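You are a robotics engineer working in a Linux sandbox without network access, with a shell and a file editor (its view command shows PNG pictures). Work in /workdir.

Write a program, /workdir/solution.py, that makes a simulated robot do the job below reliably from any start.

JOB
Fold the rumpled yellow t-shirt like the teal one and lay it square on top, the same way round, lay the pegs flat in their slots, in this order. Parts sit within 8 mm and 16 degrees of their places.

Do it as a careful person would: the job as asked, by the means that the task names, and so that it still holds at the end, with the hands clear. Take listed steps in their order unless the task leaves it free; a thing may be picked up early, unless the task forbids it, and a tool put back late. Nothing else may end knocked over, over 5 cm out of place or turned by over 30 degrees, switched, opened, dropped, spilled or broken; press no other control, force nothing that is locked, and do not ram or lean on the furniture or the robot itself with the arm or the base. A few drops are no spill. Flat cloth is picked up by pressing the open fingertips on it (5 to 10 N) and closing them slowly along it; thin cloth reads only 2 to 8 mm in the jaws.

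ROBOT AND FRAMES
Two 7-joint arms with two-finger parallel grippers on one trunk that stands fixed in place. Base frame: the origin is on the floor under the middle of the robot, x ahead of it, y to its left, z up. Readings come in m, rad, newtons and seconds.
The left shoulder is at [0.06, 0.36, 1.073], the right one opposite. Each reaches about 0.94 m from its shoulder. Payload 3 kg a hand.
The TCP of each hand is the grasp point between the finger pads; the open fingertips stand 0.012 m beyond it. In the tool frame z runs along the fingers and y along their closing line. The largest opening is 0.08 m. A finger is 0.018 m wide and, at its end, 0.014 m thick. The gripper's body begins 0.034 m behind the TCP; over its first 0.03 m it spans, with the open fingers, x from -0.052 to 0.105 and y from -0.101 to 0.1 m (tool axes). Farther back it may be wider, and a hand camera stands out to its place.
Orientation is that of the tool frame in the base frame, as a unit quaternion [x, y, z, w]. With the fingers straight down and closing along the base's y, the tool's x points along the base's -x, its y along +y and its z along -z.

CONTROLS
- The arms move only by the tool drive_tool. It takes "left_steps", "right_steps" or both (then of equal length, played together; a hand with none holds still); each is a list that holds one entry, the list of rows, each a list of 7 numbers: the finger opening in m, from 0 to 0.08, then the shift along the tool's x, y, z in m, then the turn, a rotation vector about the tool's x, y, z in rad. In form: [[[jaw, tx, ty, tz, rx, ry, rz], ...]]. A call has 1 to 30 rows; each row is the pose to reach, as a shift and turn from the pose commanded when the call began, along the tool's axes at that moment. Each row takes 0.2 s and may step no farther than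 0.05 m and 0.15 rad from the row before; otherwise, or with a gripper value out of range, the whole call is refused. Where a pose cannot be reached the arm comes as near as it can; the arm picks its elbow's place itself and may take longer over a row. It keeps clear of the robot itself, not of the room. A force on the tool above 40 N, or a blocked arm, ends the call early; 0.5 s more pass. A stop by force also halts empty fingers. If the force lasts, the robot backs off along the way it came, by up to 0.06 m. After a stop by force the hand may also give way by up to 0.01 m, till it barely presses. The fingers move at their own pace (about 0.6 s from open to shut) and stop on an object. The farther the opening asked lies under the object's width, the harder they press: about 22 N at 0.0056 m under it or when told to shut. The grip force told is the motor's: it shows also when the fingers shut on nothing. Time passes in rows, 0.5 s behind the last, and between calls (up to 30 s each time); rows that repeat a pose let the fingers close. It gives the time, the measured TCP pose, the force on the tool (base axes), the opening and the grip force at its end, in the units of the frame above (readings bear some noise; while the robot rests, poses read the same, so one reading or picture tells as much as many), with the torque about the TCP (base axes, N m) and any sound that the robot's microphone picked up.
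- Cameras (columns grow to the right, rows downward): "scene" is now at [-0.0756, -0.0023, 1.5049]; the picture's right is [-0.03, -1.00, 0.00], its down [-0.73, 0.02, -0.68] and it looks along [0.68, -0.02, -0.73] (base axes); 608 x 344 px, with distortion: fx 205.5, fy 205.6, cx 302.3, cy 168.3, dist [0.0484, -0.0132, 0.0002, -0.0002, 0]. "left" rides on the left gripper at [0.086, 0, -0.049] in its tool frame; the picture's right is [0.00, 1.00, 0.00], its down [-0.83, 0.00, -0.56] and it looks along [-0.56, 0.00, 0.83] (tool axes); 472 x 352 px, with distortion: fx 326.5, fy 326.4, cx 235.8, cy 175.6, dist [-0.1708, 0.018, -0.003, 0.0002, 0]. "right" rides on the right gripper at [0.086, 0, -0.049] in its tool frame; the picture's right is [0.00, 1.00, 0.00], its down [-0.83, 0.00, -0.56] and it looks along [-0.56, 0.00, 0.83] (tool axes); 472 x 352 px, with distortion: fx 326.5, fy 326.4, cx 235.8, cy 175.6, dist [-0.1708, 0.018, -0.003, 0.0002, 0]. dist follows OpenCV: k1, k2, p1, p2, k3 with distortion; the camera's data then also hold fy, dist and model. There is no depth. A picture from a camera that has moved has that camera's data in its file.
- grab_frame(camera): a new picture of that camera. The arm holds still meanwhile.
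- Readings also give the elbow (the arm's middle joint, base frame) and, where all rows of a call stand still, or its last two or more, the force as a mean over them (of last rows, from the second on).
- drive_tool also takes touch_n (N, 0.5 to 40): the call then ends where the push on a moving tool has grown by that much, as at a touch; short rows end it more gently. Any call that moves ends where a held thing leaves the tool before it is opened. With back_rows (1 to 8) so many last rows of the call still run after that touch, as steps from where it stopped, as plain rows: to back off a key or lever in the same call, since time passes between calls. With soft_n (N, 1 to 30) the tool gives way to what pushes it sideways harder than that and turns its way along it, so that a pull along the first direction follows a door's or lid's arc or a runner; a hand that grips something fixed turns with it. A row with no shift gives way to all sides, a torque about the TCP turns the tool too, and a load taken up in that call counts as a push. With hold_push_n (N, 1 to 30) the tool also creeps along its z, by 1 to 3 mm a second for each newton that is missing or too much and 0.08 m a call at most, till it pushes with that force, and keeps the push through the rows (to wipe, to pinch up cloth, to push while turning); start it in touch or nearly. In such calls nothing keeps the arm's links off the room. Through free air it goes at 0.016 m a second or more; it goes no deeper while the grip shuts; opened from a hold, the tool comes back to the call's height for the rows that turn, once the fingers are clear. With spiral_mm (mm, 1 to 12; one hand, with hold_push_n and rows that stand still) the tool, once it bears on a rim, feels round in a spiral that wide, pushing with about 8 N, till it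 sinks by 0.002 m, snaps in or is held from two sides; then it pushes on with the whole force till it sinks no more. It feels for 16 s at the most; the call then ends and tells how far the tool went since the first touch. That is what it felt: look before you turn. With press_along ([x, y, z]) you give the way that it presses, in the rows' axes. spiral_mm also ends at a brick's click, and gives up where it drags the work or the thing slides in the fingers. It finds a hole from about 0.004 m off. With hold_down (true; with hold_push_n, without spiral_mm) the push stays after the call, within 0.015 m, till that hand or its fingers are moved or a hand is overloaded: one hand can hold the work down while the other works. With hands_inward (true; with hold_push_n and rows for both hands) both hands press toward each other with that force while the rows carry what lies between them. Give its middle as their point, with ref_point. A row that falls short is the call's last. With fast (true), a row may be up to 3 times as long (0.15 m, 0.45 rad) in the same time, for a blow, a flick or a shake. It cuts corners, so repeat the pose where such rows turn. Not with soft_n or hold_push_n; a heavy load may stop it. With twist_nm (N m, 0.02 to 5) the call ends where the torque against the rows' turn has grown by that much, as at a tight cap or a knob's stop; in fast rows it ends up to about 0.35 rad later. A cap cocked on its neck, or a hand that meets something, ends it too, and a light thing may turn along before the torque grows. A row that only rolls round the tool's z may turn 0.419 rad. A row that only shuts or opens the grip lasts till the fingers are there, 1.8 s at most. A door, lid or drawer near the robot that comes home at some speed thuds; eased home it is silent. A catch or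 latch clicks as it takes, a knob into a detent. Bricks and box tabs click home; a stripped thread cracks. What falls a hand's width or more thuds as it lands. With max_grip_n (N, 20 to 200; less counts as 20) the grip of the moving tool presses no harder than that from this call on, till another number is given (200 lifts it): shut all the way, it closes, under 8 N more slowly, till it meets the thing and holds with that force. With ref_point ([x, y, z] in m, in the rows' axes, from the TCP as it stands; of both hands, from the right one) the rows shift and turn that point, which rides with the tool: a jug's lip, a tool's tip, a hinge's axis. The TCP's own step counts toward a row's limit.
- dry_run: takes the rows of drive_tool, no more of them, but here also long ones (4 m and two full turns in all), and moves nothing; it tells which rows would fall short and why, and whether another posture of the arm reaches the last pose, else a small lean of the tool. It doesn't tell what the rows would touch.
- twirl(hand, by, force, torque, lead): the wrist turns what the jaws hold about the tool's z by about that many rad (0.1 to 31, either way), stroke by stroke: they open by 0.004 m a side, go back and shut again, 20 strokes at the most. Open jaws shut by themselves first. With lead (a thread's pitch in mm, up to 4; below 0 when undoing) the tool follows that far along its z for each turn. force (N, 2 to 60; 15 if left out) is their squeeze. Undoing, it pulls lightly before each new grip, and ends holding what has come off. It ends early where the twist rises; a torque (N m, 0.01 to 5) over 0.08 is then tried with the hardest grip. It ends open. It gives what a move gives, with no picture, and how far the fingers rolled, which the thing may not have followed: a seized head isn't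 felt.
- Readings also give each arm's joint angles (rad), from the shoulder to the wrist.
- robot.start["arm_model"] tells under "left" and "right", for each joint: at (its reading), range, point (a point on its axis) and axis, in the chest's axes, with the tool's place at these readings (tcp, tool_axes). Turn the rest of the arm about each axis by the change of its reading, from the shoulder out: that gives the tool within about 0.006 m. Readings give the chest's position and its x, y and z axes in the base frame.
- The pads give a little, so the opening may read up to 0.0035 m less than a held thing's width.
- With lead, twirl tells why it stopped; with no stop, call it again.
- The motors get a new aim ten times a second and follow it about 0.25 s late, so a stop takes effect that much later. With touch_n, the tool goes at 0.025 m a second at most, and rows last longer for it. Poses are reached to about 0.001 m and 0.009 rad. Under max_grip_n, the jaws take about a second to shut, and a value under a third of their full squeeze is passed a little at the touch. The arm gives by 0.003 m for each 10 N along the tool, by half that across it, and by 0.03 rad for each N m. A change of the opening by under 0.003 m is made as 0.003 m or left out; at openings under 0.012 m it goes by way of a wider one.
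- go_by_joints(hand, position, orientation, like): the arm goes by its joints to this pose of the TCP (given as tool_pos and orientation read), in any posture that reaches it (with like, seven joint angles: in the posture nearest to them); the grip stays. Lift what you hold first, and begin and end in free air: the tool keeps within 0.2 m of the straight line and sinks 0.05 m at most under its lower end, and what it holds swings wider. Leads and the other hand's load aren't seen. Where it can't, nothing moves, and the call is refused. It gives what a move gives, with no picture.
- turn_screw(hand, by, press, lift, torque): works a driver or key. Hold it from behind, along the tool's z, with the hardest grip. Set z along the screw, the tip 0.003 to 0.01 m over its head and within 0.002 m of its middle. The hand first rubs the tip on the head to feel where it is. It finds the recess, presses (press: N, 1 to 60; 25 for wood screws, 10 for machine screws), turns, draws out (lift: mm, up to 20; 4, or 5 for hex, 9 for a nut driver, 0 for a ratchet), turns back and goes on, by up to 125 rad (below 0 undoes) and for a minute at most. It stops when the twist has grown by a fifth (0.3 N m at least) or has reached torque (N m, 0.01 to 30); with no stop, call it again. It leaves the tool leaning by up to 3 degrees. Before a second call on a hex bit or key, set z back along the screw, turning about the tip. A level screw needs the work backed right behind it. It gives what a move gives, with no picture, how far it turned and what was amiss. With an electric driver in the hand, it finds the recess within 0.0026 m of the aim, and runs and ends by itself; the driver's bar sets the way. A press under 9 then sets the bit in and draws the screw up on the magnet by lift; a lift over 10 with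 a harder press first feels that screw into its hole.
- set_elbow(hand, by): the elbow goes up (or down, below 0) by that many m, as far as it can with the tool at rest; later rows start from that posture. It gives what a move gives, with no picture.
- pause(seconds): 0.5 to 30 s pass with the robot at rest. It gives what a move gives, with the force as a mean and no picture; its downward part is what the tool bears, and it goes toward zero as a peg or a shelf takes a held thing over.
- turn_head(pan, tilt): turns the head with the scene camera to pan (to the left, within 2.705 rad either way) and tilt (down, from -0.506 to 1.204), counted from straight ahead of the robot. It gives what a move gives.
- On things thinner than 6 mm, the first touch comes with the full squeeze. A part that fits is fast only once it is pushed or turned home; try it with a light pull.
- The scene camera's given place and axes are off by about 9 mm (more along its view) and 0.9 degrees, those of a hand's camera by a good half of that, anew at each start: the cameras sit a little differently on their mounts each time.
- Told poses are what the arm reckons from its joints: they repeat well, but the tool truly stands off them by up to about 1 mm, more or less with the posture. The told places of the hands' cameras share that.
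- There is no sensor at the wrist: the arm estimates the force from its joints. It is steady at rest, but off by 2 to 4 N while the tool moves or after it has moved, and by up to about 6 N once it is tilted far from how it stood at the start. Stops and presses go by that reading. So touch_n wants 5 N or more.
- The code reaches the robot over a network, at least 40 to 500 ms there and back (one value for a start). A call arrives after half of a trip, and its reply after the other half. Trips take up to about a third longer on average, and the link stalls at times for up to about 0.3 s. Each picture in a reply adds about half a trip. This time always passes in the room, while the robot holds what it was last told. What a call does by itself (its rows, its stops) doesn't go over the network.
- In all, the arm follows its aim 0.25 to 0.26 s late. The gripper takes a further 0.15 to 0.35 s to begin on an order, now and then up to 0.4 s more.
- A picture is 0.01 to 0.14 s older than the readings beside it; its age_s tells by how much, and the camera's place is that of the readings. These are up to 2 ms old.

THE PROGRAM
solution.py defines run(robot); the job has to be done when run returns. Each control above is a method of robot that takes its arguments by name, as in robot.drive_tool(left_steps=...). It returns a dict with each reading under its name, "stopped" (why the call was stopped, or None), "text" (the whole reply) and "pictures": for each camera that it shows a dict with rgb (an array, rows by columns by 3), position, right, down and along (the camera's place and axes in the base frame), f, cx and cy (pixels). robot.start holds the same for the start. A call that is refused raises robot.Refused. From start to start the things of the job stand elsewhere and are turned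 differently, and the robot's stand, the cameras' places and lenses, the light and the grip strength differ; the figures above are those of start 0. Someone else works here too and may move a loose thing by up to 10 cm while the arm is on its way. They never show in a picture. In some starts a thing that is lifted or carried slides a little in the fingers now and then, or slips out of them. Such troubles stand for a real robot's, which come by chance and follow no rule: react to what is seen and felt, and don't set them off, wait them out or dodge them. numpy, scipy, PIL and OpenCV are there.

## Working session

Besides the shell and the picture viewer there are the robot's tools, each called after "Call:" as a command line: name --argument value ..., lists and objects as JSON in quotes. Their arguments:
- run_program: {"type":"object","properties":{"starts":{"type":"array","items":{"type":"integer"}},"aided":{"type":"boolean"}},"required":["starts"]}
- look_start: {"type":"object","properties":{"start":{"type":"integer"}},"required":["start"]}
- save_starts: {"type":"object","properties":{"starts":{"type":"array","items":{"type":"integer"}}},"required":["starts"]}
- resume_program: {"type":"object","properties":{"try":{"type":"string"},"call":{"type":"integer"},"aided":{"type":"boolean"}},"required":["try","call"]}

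Start 0 reads:
time_s: 0.0
left_tool_pos: [0.4788, 0.3245, 1.0293]
left_orientation: [0.001, 1.0, 0.001, 0.002]
left_wrist_force: [0.0, 0.0, 0.0]
left_torque: [0.0, 0.0, 0.0]
left_opening: 0.0799
left_grip_force: 0.1
left_joint angles: [-0.009, -0.335, 0.093, 2.545, 0.035, 0.929, 0.056]
left_elbow: [0.034, 0.3521, 1.398]
right_tool_pos: [0.4058, -0.062, 1.0881]
right_orientation: [0.0, 1.0, -0.001, 0.0]
right_wrist_force: [0.0, 0.0, 0.0]
right_torque: [0.0, 0.0, 0.0]
right_opening: 0.0799
right_grip_force: 0.1
right_joint angles: [0.553, -0.29, 0.148, 2.337, 0.047, 1.093, 0.674]
right_elbow: [0.0431, -0.3559, 1.3988]
chest position: [-0.0002, 0.0, 1.0731]
chest axes: [[1.0, 0.0, 0.0], [0.0, 1.0, 0.0], [0.0, 0.0, 1.0]]
head pan, tilt: [-0.026, 0.82]
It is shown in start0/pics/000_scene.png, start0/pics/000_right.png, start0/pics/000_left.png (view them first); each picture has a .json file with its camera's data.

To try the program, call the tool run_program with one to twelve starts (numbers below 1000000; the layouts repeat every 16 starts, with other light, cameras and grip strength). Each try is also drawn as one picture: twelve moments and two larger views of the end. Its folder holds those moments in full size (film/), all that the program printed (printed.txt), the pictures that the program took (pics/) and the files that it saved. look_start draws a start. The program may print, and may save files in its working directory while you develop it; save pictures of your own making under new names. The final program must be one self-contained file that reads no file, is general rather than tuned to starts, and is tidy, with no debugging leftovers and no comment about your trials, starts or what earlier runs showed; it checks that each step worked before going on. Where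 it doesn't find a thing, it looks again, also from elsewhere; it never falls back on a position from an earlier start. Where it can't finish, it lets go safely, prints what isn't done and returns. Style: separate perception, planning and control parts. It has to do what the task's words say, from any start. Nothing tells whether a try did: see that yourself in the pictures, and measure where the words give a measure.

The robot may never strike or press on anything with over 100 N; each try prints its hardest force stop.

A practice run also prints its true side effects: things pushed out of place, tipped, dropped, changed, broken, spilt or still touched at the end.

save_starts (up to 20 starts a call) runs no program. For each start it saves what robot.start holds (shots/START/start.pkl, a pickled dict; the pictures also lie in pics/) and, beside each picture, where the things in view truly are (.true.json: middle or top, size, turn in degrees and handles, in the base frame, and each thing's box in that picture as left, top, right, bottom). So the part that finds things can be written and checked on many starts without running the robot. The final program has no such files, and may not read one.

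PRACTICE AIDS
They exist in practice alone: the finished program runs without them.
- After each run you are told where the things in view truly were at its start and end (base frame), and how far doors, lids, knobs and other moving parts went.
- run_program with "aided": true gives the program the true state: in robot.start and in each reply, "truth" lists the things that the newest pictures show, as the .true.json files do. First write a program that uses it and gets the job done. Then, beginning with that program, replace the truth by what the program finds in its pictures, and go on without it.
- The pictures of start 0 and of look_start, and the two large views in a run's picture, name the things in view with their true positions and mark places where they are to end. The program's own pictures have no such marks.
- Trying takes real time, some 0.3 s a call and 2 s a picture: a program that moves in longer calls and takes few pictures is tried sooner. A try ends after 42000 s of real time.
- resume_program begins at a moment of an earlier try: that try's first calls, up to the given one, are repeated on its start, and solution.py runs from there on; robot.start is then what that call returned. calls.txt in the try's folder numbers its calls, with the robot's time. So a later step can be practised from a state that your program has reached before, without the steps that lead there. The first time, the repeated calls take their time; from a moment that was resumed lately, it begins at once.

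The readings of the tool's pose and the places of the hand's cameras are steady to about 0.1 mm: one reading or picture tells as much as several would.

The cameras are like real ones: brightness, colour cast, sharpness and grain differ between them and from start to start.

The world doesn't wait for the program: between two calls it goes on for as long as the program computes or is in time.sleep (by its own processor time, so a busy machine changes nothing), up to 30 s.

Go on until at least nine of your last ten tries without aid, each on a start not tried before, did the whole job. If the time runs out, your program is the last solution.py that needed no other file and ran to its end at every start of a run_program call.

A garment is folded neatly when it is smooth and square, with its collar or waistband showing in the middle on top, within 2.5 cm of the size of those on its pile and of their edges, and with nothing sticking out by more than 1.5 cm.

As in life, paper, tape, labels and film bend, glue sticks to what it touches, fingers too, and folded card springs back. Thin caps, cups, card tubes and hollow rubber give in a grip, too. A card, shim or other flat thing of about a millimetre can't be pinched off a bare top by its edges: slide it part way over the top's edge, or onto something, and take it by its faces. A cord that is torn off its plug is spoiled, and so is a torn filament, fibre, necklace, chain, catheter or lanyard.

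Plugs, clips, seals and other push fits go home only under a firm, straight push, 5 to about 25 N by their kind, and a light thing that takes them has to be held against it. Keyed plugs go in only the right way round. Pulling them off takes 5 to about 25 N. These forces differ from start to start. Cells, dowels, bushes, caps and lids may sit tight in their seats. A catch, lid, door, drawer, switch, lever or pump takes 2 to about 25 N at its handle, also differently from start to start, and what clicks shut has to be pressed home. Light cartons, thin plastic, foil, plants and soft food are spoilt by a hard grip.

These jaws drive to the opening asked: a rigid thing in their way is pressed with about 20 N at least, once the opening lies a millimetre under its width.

```bash
cd /workdir; ls -laR . | head -50; cat start0/pics/*.json; nproc; free -g; python3 -c "import numpy, scipy, cv2, PIL; print(numpy.__version__, scipy.__version__, cv2.__version__, PIL.__version__)"; python3 --version; pip list 2>/dev/null
```

```text
.:
total 16
drwxr-xr-x  4 agent agent 4096 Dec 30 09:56 .
drwxr-xr-x 22 root  root  4096 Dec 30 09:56 ..
drwxr-xr-x  2 agent agent 4096 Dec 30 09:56 pics
drwxr-xr-x  3 agent agent 4096 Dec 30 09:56 start0

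./pics:
total 8
drwxr-xr-x 2 agent agent 4096 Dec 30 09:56 .
drwxr-xr-x 4 agent agent 4096 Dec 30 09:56 ..

./start0:
total 12
drwxr-xr-x 3 agent agent 4096 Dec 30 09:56 .
drwxr-xr-x 4 agent agent 4096 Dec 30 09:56 ..
drwxr-xr-x 2 agent agent 4096 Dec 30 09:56 pics

./start0/pics:
total 772
drwxr-xr-x 2 agent agent   4096 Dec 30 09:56 .
drwxr-xr-x 3 agent agent   4096 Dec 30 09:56 ..
-rw-r--r-- 1 agent agent    271 Jan  1  1970 000_left.json
-rw-r--r-- 1 agent agent 222819 Jan  1  1970 000_left.png
-rw-r--r-- 1 agent agent    273 Jan  1  1970 000_right.json
-rw-r--r-- 1 agent agent 226563 Jan  1  1970 000_right.png
-rw-r--r-- 1 agent agent    280 Jan  1  1970 000_scene.json
-rw-r--r-- 1 agent agent 314902 Jan  1  1970 000_scene.png
{"position": [0.3933, 0.3252, 1.0781], "right": [0.0007, 1.0, 0.0027], "down": [0.8253, -0.0021, 0.5647], "along": [0.5647, 0.0018, -0.8253], "f": 326.5, "cx": 235.8, "cy": 175.6, "fy": 326.4, "dist": [-0.1708, 0.018, -0.003, 0.0002, 0], "model": "radial", "age_s": 0.04}{"position": [0.3194, -0.0634, 1.1376], "right": [-0.0013, 1.0, -0.0003], "down": [0.8272, 0.0013, 0.5619], "along": [0.5619, 0.0004, -0.8272], "f": 326.5, "cx": 235.8, "cy": 175.6, "fy": 326.4, "dist": [-0.1708, 0.018, -0.003, 0.0002, 0], "model": "radial", "age_s": 0.05}{"position": [-0.0756, -0.0023, 1.5049], "right": [-0.0267, -0.9996, 0.0], "down": [-0.7306, 0.0195, -0.6825], "along": [0.6822, -0.0182, -0.7309], "f": 205.5, "cx": 302.3, "cy": 168.3, "fy": 205.6, "dist": [0.0484, -0.0132, 0.0002, -0.0002, 0], "model": "radial", "age_s": 0.045}2
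               total        used        free      shared  buff/cache   available
Mem:               3           0           3           0           0           3
Swap:              0           0           0
2.3.5 1.16.1 4.12.0 12.3.0
Python 3.13.15
```

View /workdir/start0/pics/000_scene.png

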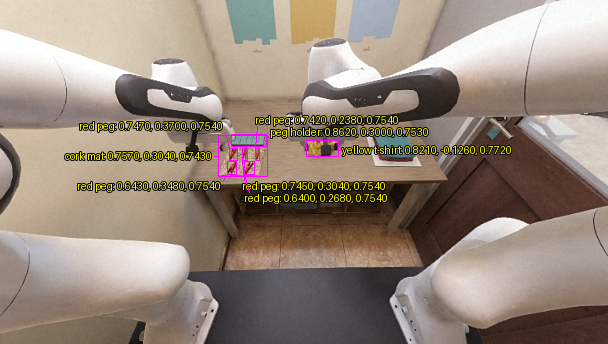

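View /workdir/start0/pics/000_right.png

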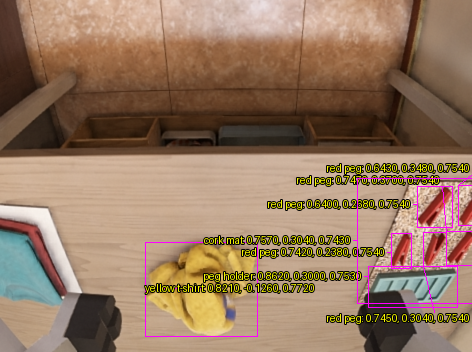

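View /workdir/start0/pics/000_left.png

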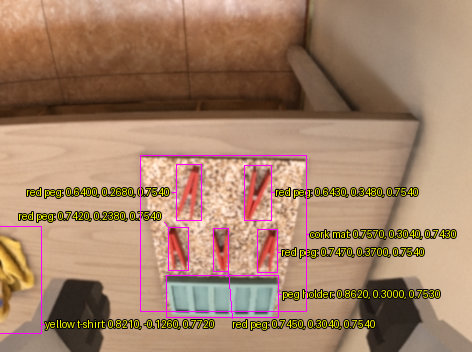

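Call:
save_starts --starts '[0,1,2,3,4,5,6,7,8,9,10,11,12,13,14,15]'

```text
shots/0: start.pkl, pics/000_scene.true.json, pics/000_right.true.json, pics/000_left.true.json
shots/1: start.pkl, pics/000_scene.true.json, pics/000_right.true.json, pics/000_left.true.json
shots/2: start.pkl, pics/000_scene.true.json, pics/000_right.true.json, pics/000_left.true.json
shots/3: start.pkl, pics/000_scene.true.json, pics/000_right.true.json, pics/000_left.true.json
shots/4: start.pkl, pics/000_scene.true.json, pics/000_right.true.json, pics/000_left.true.json
shots/5: start.pkl, pics/000_scene.true.json, pics/000_right.true.json, pics/000_left.true.json
shots/6: start.pkl, pics/000_scene.true.json, pics/000_right.true.json, pics/000_left.true.json
shots/7: start.pkl, pics/000_scene.true.json, pics/000_right.true.json, pics/000_left.true.json
shots/8: start.pkl, pics/000_scene.true.json, pics/000_right.true.json, pics/000_left.true.json
shots/9: start.pkl, pics/000_scene.true.json, pics/000_right.true.json, pics/000_left.true.json
shots/10: start.pkl, pics/000_scene.true.json, pics/000_right.true.json, pics/000_left.true.json
shots/11: start.pkl, pics/000_scene.true.json, pics/000_right.true.json, pics/000_left.true.json
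shots/12: start.pkl, pics/000_scene.true.json, pics/000_right.true.json, pics/000_left.true.json
shots/13: start.pkl, pics/000_scene.true.json, pics/000_right.true.json, pics/000_left.true.json
shots/14: start.pkl, pics/000_scene.true.json, pics/000_right.true.json, pics/000_left.true.json
shots/15: start.pkl, pics/000_scene.true.json, pics/000_right.true.json, pics/000_left.true.json
```

Call:
look_start --start 1

```text
time_s: 0.0
left_tool_pos: [0.4579, 0.3085, 1.0936]
left_orientation: [0.0, 1.0, 0.0, 0.0]
left_wrist_force: [0.0, 0.0, 0.0]
left_torque: [0.0, 0.0, 0.0]
left_opening: 0.0801
left_grip_force: 0.0
left_joint angles: [0.059, -0.469, 0.061, 2.485, 0.031, 1.124, 0.101]
left_elbow: [-0.0099, 0.359, 1.3921]
right_tool_pos: [0.564, -0.1114, 1.065]
right_orientation: [0.001, 1.0, 0.001, -0.001]
right_wrist_force: [0.0, 0.0, 0.0]
right_torque: [0.0, 0.0, 0.0]
right_opening: 0.0801
right_grip_force: 0.0
right_joint angles: [0.382, 0.049, 0.077, 2.023, -0.002, 1.07, 0.463]
right_elbow: [0.1479, -0.318, 1.385]
chest position: [0.0, 0.0, 1.0729]
chest axes: [[1.0, -0.0004, 0.0], [0.0004, 1.0, 0.0], [0.0, 0.0, 1.0]]
head pan, tilt: [0.126, 0.707]
pictures: runs/002_start1/pics/000_scene.png, runs/002_start1/pics/000_right.png, runs/002_start1/pics/000_left.png
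```

```bash
cd /workdir; ls shots/0 shots/0/pics; cat shots/0/pics/*.true.json; python3 -c "
import pickle
d=pickle.load(open('shots/0/start.pkl','rb'))
for k,v in d.items():
    if k=='pictures':
        for c,p in v.items(): print(c,{a:(b.shape if a=='rgb' else b) for a,b in p.items()})
    else: print(k,repr(v))
"
```

```text
shots/0:
pics
start.pkl

shots/0/pics:
000_left.json
000_left.png
000_left.true.json
000_right.json
000_right.png
000_right.true.json
000_scene.json
000_scene.png
000_scene.true.json
{"time_s": 0.0, "things": [{"name": "yellow t-shirt", "centre": [0.821, -0.126, 0.772], "corners": [[0.868, -0.244, 0.748], [0.92, -0.17, 0.742], [0.75, -0.026, 0.743], [0.72, -0.075, 0.744]], "top_z": 0.851, "own_corners": [[0.742, -0.13, 0.741], [0.814, -0.122, 0.741], [0.87, -0.224, 0.741], [0.766, -0.049, 0.741]], "lies_open": 0.21, "neck": [0.905, -0.148, 0.745], "box": [-23, 226, 41, 333]}, {"name": "peg holder", "centre": [0.862, 0.3, 0.753], "size": [0.176, 0.094, 0.015], "yaw": -92.0, "tilt": 0, "foot_top_z": [0.746, 0.761], "box": [166, 275, 278, 317]}, {"name": "red peg", "centre": [0.747, 0.37, 0.754], "size": [0.074, 0.021, 0.016], "yaw": -8.0, "tilt": 0, "foot_top_z": [0.746, 0.762], "box": [257, 229, 277, 272]}, {"name": "red peg", "centre": [0.745, 0.304, 0.754], "size": [0.074, 0.021, 0.016], "yaw": -178.0, "tilt": 0, "foot_top_z": [0.746, 0.762], "box": [213, 228, 228, 271]}, {"name": "red peg", "centre": [0.742, 0.238, 0.754], "size": [0.074, 0.021, 0.016], "yaw": 3.0, "tilt": 0, "foot_top_z": [0.746, 0.762], "box": [168, 227, 188, 270]}, {"name": "red peg", "centre": [0.643, 0.348, 0.754], "size": [0.074, 0.021, 0.016], "yaw": 167.0, "tilt": 0, "foot_top_z": [0.746, 0.762], "box": [244, 165, 271, 220]}, {"name": "red peg", "centre": [0.64, 0.268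, 0.754], "size": [0.074, 0.021, 0.016], "yaw": -16.0, "tilt": 0, "foot_top_z": [0.746, 0.762], "box": [176, 164, 201, 220]}, {"name": "cork mat", "centre": [0.757, 0.304, 0.743], "size": [0.2, 0.32, 0.006], "yaw": -92.0, "tilt": 0, "foot_top_z": [0.74, 0.746], "box": [140, 155, 306, 311]}]}{"time_s": 0.0, "things": [{"name": "yellow t-shirt", "centre": [0.821, -0.126, 0.772], "corners": [[0.868, -0.244, 0.748], [0.92, -0.17, 0.742], [0.75, -0.026, 0.743], [0.72, -0.075, 0.744]], "top_z": 0.851, "own_corners": [[0.742, -0.13, 0.741], [0.814, -0.122, 0.741], [0.87, -0.224, 0.741], [0.766, -0.049, 0.741]], "lies_open": 0.21, "neck": [0.905, -0.148, 0.745], "box": [145, 242, 257, 336]}, {"name": "peg holder", "centre": [0.862, 0.3, 0.753], "size": [0.176, 0.094, 0.015], "yaw": -92.0, "tilt": 0, "foot_top_z": [0.746, 0.761], "box": [368, 266, 457, 307]}, {"name": "red peg", "centre": [0.747, 0.37, 0.754], "size": [0.074, 0.021, 0.016], "yaw": -8.0, "tilt": 0, "foot_top_z": [0.746, 0.762], "box": [446, 231, 475, 265]}, {"name": "red peg", "centre": [0.745, 0.304, 0.754], "size": [0.074, 0.021, 0.016], "yaw": -178.0, "tilt": 0, "foot_top_z": [0.746, 0.762], "box": [423, 232, 446, 266]}, {"name": "red peg", "centre": [0.742, 0.238, 0.754], "size": [0.074, 0.021, 0.016], "yaw": 3.0, "tilt": 0, "foot_top_z": [0.746, 0.762], "box": [391, 233, 411, 268]}, {"name": "red peg", "centre": [0.643, 0.348, 0.754], "size": [0.074, 0.021, 0.016], "yaw": 167.0, "tilt": 0, "foot_top_z": [0.746, 0.762], "box": [458, 185, 492, 225]}, {"name": "red peg", "centre": [0.64, 0.268, 0.754], "size": [0.074, 0.021, 0.016], "yaw": -16.0, "tilt": 0, "foot_top_z": [0.746, 0.762], "box": [417, 186, 452, 227]}, {"name": "cork mat", "centre": [0.757, 0.304, 0.743], "size": [0.2, 0.32, 0.006], "yaw": -92.0, "tilt":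 0, "foot_top_z": [0.74, 0.746], "box": [357, 178, 497, 303]}]}{"time_s": 0.0, "things": [{"name": "yellow t-shirt", "centre": [0.821, -0.126, 0.772], "corners": [[0.868, -0.244, 0.748], [0.92, -0.17, 0.742], [0.75, -0.026, 0.743], [0.72, -0.075, 0.744]], "top_z": 0.851, "own_corners": [[0.742, -0.13, 0.741], [0.814, -0.122, 0.741], [0.87, -0.224, 0.741], [0.766, -0.049, 0.741]], "lies_open": 0.21, "neck": [0.905, -0.148, 0.745], "box": [306, 140, 338, 156]}, {"name": "peg holder", "centre": [0.862, 0.3, 0.753], "size": [0.176, 0.094, 0.015], "yaw": -92.0, "tilt": 0, "foot_top_z": [0.746, 0.761], "box": [231, 134, 266, 146]}, {"name": "red peg", "centre": [0.747, 0.37, 0.754], "size": [0.074, 0.021, 0.016], "yaw": -8.0, "tilt": 0, "foot_top_z": [0.746, 0.762], "box": [229, 148, 237, 160]}, {"name": "red peg", "centre": [0.745, 0.304, 0.754], "size": [0.074, 0.021, 0.016], "yaw": -178.0, "tilt": 0, "foot_top_z": [0.746, 0.762], "box": [242, 148, 247, 160]}, {"name": "red peg", "centre": [0.742, 0.238, 0.754], "size": [0.074, 0.021, 0.016], "yaw": 3.0, "tilt": 0, "foot_top_z": [0.746, 0.762], "box": [255, 148, 259, 160]}, {"name": "red peg", "centre": [0.643, 0.348, 0.754], "size": [0.074, 0.021, 0.016], "yaw": 167.0, "tilt": 0, "foot_top_z": [0.746, 0.762], "box": [227, 161, 236, 174]}, {"name": "red peg", "centre": [0.64, 0.268, 0.754], "size": [0.074, 0.021, 0.016], "yaw": -16.0, "tilt": 0, "foot_top_z": [0.746, 0.762], "box": [244, 161, 254, 174]}, {"name": "cork mat", "centre": [0.757, 0.304, 0.743], "size": [0.2, 0.32, 0.006], "yaw": -92.0, "tilt": 0, "foot_top_z": [0.74, 0.746], "box": [218, 135, 267, 176]}]}stopped None
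text 'time_s: 0.0\nleft_tool_pos: [0.4788, 0.3245, 1.0293]\nleft_orientation: [0.001, 1.0, 0.001, 0.002]\nleft_wrist_force: [0.0, 0.0, 0.0]\nleft_torque: [0.0, 0.0, 0.0]\nleft_opening: 0.0799\nleft_grip_force: 0.1\nleft_joint angles: [-0.009, -0.335, 0.093, 2.545, 0.035, 0.929, 0.056]\nleft_elbow: [0.034, 0.3521, 1.398]\nright_tool_pos: [0.4058, -0.062, 1.0881]\nright_orientation: [0.0, 1.0, -0.001, 0.0]\nright_wrist_force: [0.0, 0.0, 0.0]\nright_torque: [0.0, 0.0, 0.0]\nright_opening: 0.0799\nright_grip_force: 0.1\nright_joint angles: [0.553, -0.29, 0.148, 2.337, 0.047, 1.093, 0.674]\nright_elbow: [0.0431, -0.3559, 1.3988]\nchest position: [-0.0002, 0.0, 1.0731]\nchest axes: [[1.0, 0.0, 0.0], [0.0, 1.0, 0.0], [0.0, 0.0, 1.0]]\nhead pan, tilt: [-0.026, 0.82]'
time_s 0.0
left_tool_pos [0.4788, 0.3245, 1.0293]
left_orientation [0.001, 1.0, 0.001, 0.002]
left_wrist_force [0.0, 0.0, 0.0]
left_torque [0.0, 0.0, 0.0]
left_opening 0.0799
left_grip_force 0.1
left_joint angles [-0.009, -0.335, 0.093, 2.545, 0.035, 0.929, 0.056]
left_elbow [0.034, 0.3521, 1.398]
right_tool_pos [0.4058, -0.062, 1.0881]
right_orientation [0.0, 1.0, -0.001, 0.0]
right_wrist_force [0.0, 0.0, 0.0]
right_torque [0.0, 0.0, 0.0]
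right_opening 0.0799
right_grip_force 0.1
right_joint angles [0.553, -0.29, 0.148, 2.337, 0.047, 1.093, 0.674]
right_elbow [0.0431, -0.3559, 1.3988]
chest position [-0.0002, 0.0, 1.0731]
chest axes [[1.0, 0.0, 0.0], [0.0, 1.0, 0.0], [0.0, 0.0, 1.0]]
head pan, tilt [-0.026, 0.82]
scene {'position': array([-0.0756, -0.0023,  1.5049]), 'right': array([-0.0267, -0.9996,  0.    ]), 'down': array([-0.7306,  0.0195, -0.6825]), 'along': array([ 0.6822, -0.0182, -0.7309]), 'f': 205.5, 'cx': 302.3, 'cy': 168.3, 'fy': 205.6, 'dist': array([ 0.0484, -0.0132,  0.0002, -0.0002,  0.    ]), 'model': 'radial', 'age_s': 0.045, 'rgb': (344, 608, 3)}
right {'position': array([ 0.3194, -0.0634,  1.1376]), 'right': array([-1.3e-03,  1.0e+00, -3.0e-04]), 'down': array([0.8272, 0.0013, 0.5619]), 'along': array([ 5.619e-01,  4.000e-04, -8.272e-01]), 'f': 326.5, 'cx': 235.8, 'cy': 175.6, 'fy': 326.4, 'dist': array([-0.1708,  0.018 , -0.003 ,  0.0002,  0.    ]), 'model': 'radial', 'age_s': 0.05, 'rgb': (352, 472, 3)}
left {'position': array([0.3933, 0.3252, 1.0781]), 'right': array([7.0e-04, 1.0e+00, 2.7e-03]), 'down': array([ 0.8253, -0.0021,  0.5647]), 'along': array([ 0.5647,  0.0018, -0.8253]), 'f': 326.5, 'cx': 235.8, 'cy': 175.6, 'fy': 326.4, 'dist': array([-0.1708,  0.018 , -0.003 ,  0.0002,  0.    ]), 'model': 'radial', 'age_s': 0.04, 'rgb': (352, 472, 3)}
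arm_model {'left': {'at': [-0.00908, -0.3358, 0.09233, 2.54417, 0.03508, 0.92921, 0.05585], 'range': [[-2.86234, 2.86234], [-1.72788, 1.72788], [-2.86234, 2.86234], [0.10472, 3.03687], [-2.86234, 2.86234], [-0.57596, 3.12414], [-3.64774, 2.07694]], 'point': [[0.06, 0.36, 0.0], [0.06, 0.36, 0.0], [-0.0441, 0.3591, 0.2984], [0.0335, 0.3522, 0.3254], [0.3903, 0.3292, 0.1627], [0.3903, 0.3292, 0.1627], [0.4784, 0.3243, 0.056]], 'axis': [[0.0, 0.0, -1.0], [-0.009, 1.0, 0.0], [0.3294, 0.003, -0.9442], [0.0781, 0.9965, 0.0304], [-0.8017, 0.0446, 0.5961], [0.0572, 0.9984, 0.0022], [-0.0031, -0.002, 1.0]], 'slides': [False, False, False, False, False, False, False], 'tcp': [0.4788, 0.3245, -0.044], 'tool_axes': [[-1.0, 0.0014, -0.0031], [0.0014, 1.0, 0.002], [0.0031, 0.002, -1.0]]}, 'right': {'at': [0.55362, -0.28955, 0.14765, 2.33682, 0.0466, 1.09275, 0.67335], 'range': [[-2.86234, 2.86234], [-1.72788, 1.72788], [-2.86234, 2.86234], [0.10472, 3.03687], [-2.86234, 2.86234], [-0.57596, 3.12414], [-3.64774, 2.07694]], 'point': [[0.06, -0.36, 0.0], [0.06, -0.36, 0.0], [-0.0168, -0.4074, 0.3028], [0.0434, -0.356, 0.3261], [0.337, -0.1167, 0.2223], [0.337, -0.1167, 0.2223], [0.4058, -0.062, 0.1152]], 'axis': [[0.0, 0.0, 1.0], [-0.5257, 0.8507, 0.0], [-0.2429, -0.1501, 0.9584], [-0.64, 0.7673, -0.042], [0.6938, 0.5534, -0.4609], [-0.6239, 0.7815, -0.0007], [-0.0003, -0.0011, -1.0]], 'slides': [False, False, False, False, False, False, False], 'tcp': [0.4058, -0.0621, 0.0152], 'tool_axes': [[-1.0, -0.0003, 0.0003], [-0.0003, 1.0, -0.0011], [-0.0003, -0.0011, -1.0]]}}
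```

View /workdir/runs/002_start1/pics/000_scene.png

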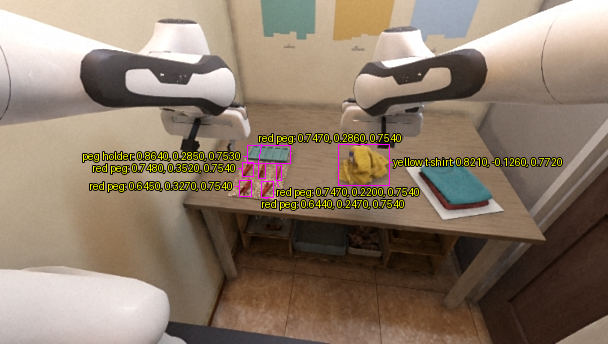

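```bash
cd /workdir; mkdir -p v; cat > mont.py <<'E'
import pickle,json,numpy as np,cv2
def sheet(ims,cols):
    h=max(i.shape[0] for i in ims);w=max(i.shape[1] for i in ims)
    rows=(len(ims)+cols-1)//cols
    S=np.zeros((rows*h,cols*w,3),np.uint8)
    for k,i in enumerate(ims):
        S[k//cols*h:k//cols*h+i.shape[0],k%cols*w:k%cols*w+i.shape[1]]=i
    return S
if __name__=='__main__':
    for cam in ['scene','right','left']:
        ims=[]
        for s in range(16):
            d=pickle.load(open(f'shots/{s}/start.pkl','rb'))
            im=d['pictures'][cam]['rgb'][:,:,::-1].copy()
            cv2.putText(im,str(s),(5,25),0,0.8,(0,0,255),2)
            ims.append(im)
        cv2.imwrite(f'v/{cam}.png',sheet(ims,4 if cam!='scene' else 3))
    for s in range(16):
        T={}
        for cam in ['scene','right','left']:
            for t in json.load(open(f'shots/{s}/pics/000_{cam}.true.json'))['things']:
                t.pop('box');T[(t['name'],tuple(t['centre']))]=t
        print('--',s)
        for t in T.values():
            if 'peg'==t['name'][-3:]: print('  ',t['name'],t['centre'],t['yaw'],t['size'],end=';')
            else: print(t)
        print()
E
python3 mont.py
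```

```text
-- 0
{'name': 'yellow t-shirt', 'centre': [0.821, -0.126, 0.772], 'corners': [[0.868, -0.244, 0.748], [0.92, -0.17, 0.742], [0.75, -0.026, 0.743], [0.72, -0.075, 0.744]], 'top_z': 0.851, 'own_corners': [[0.742, -0.13, 0.741], [0.814, -0.122, 0.741], [0.87, -0.224, 0.741], [0.766, -0.049, 0.741]], 'lies_open': 0.21, 'neck': [0.905, -0.148, 0.745]}
{'name': 'peg holder', 'centre': [0.862, 0.3, 0.753], 'size': [0.176, 0.094, 0.015], 'yaw': -92.0, 'tilt': 0, 'foot_top_z': [0.746, 0.761]}
   red peg [0.747, 0.37, 0.754] -8.0 [0.074, 0.021, 0.016];   red peg [0.745, 0.304, 0.754] -178.0 [0.074, 0.021, 0.016];   red peg [0.742, 0.238, 0.754] 3.0 [0.074, 0.021, 0.016];   red peg [0.643, 0.348, 0.754] 167.0 [0.074, 0.021, 0.016];   red peg [0.64, 0.268, 0.754] -16.0 [0.074, 0.021, 0.016];{'name': 'cork mat', 'centre': [0.757, 0.304, 0.743], 'size': [0.2, 0.32, 0.006], 'yaw': -92.0, 'tilt': 0, 'foot_top_z': [0.74, 0.746]}
Traceback (most recent call last):
  File "/workdir/mont.py", line 22, in <module>
    t.pop('box');T[(t['name'],tuple(t['centre']))]=t
    ~~~~~^^^^^^^
KeyError: 'box'
```

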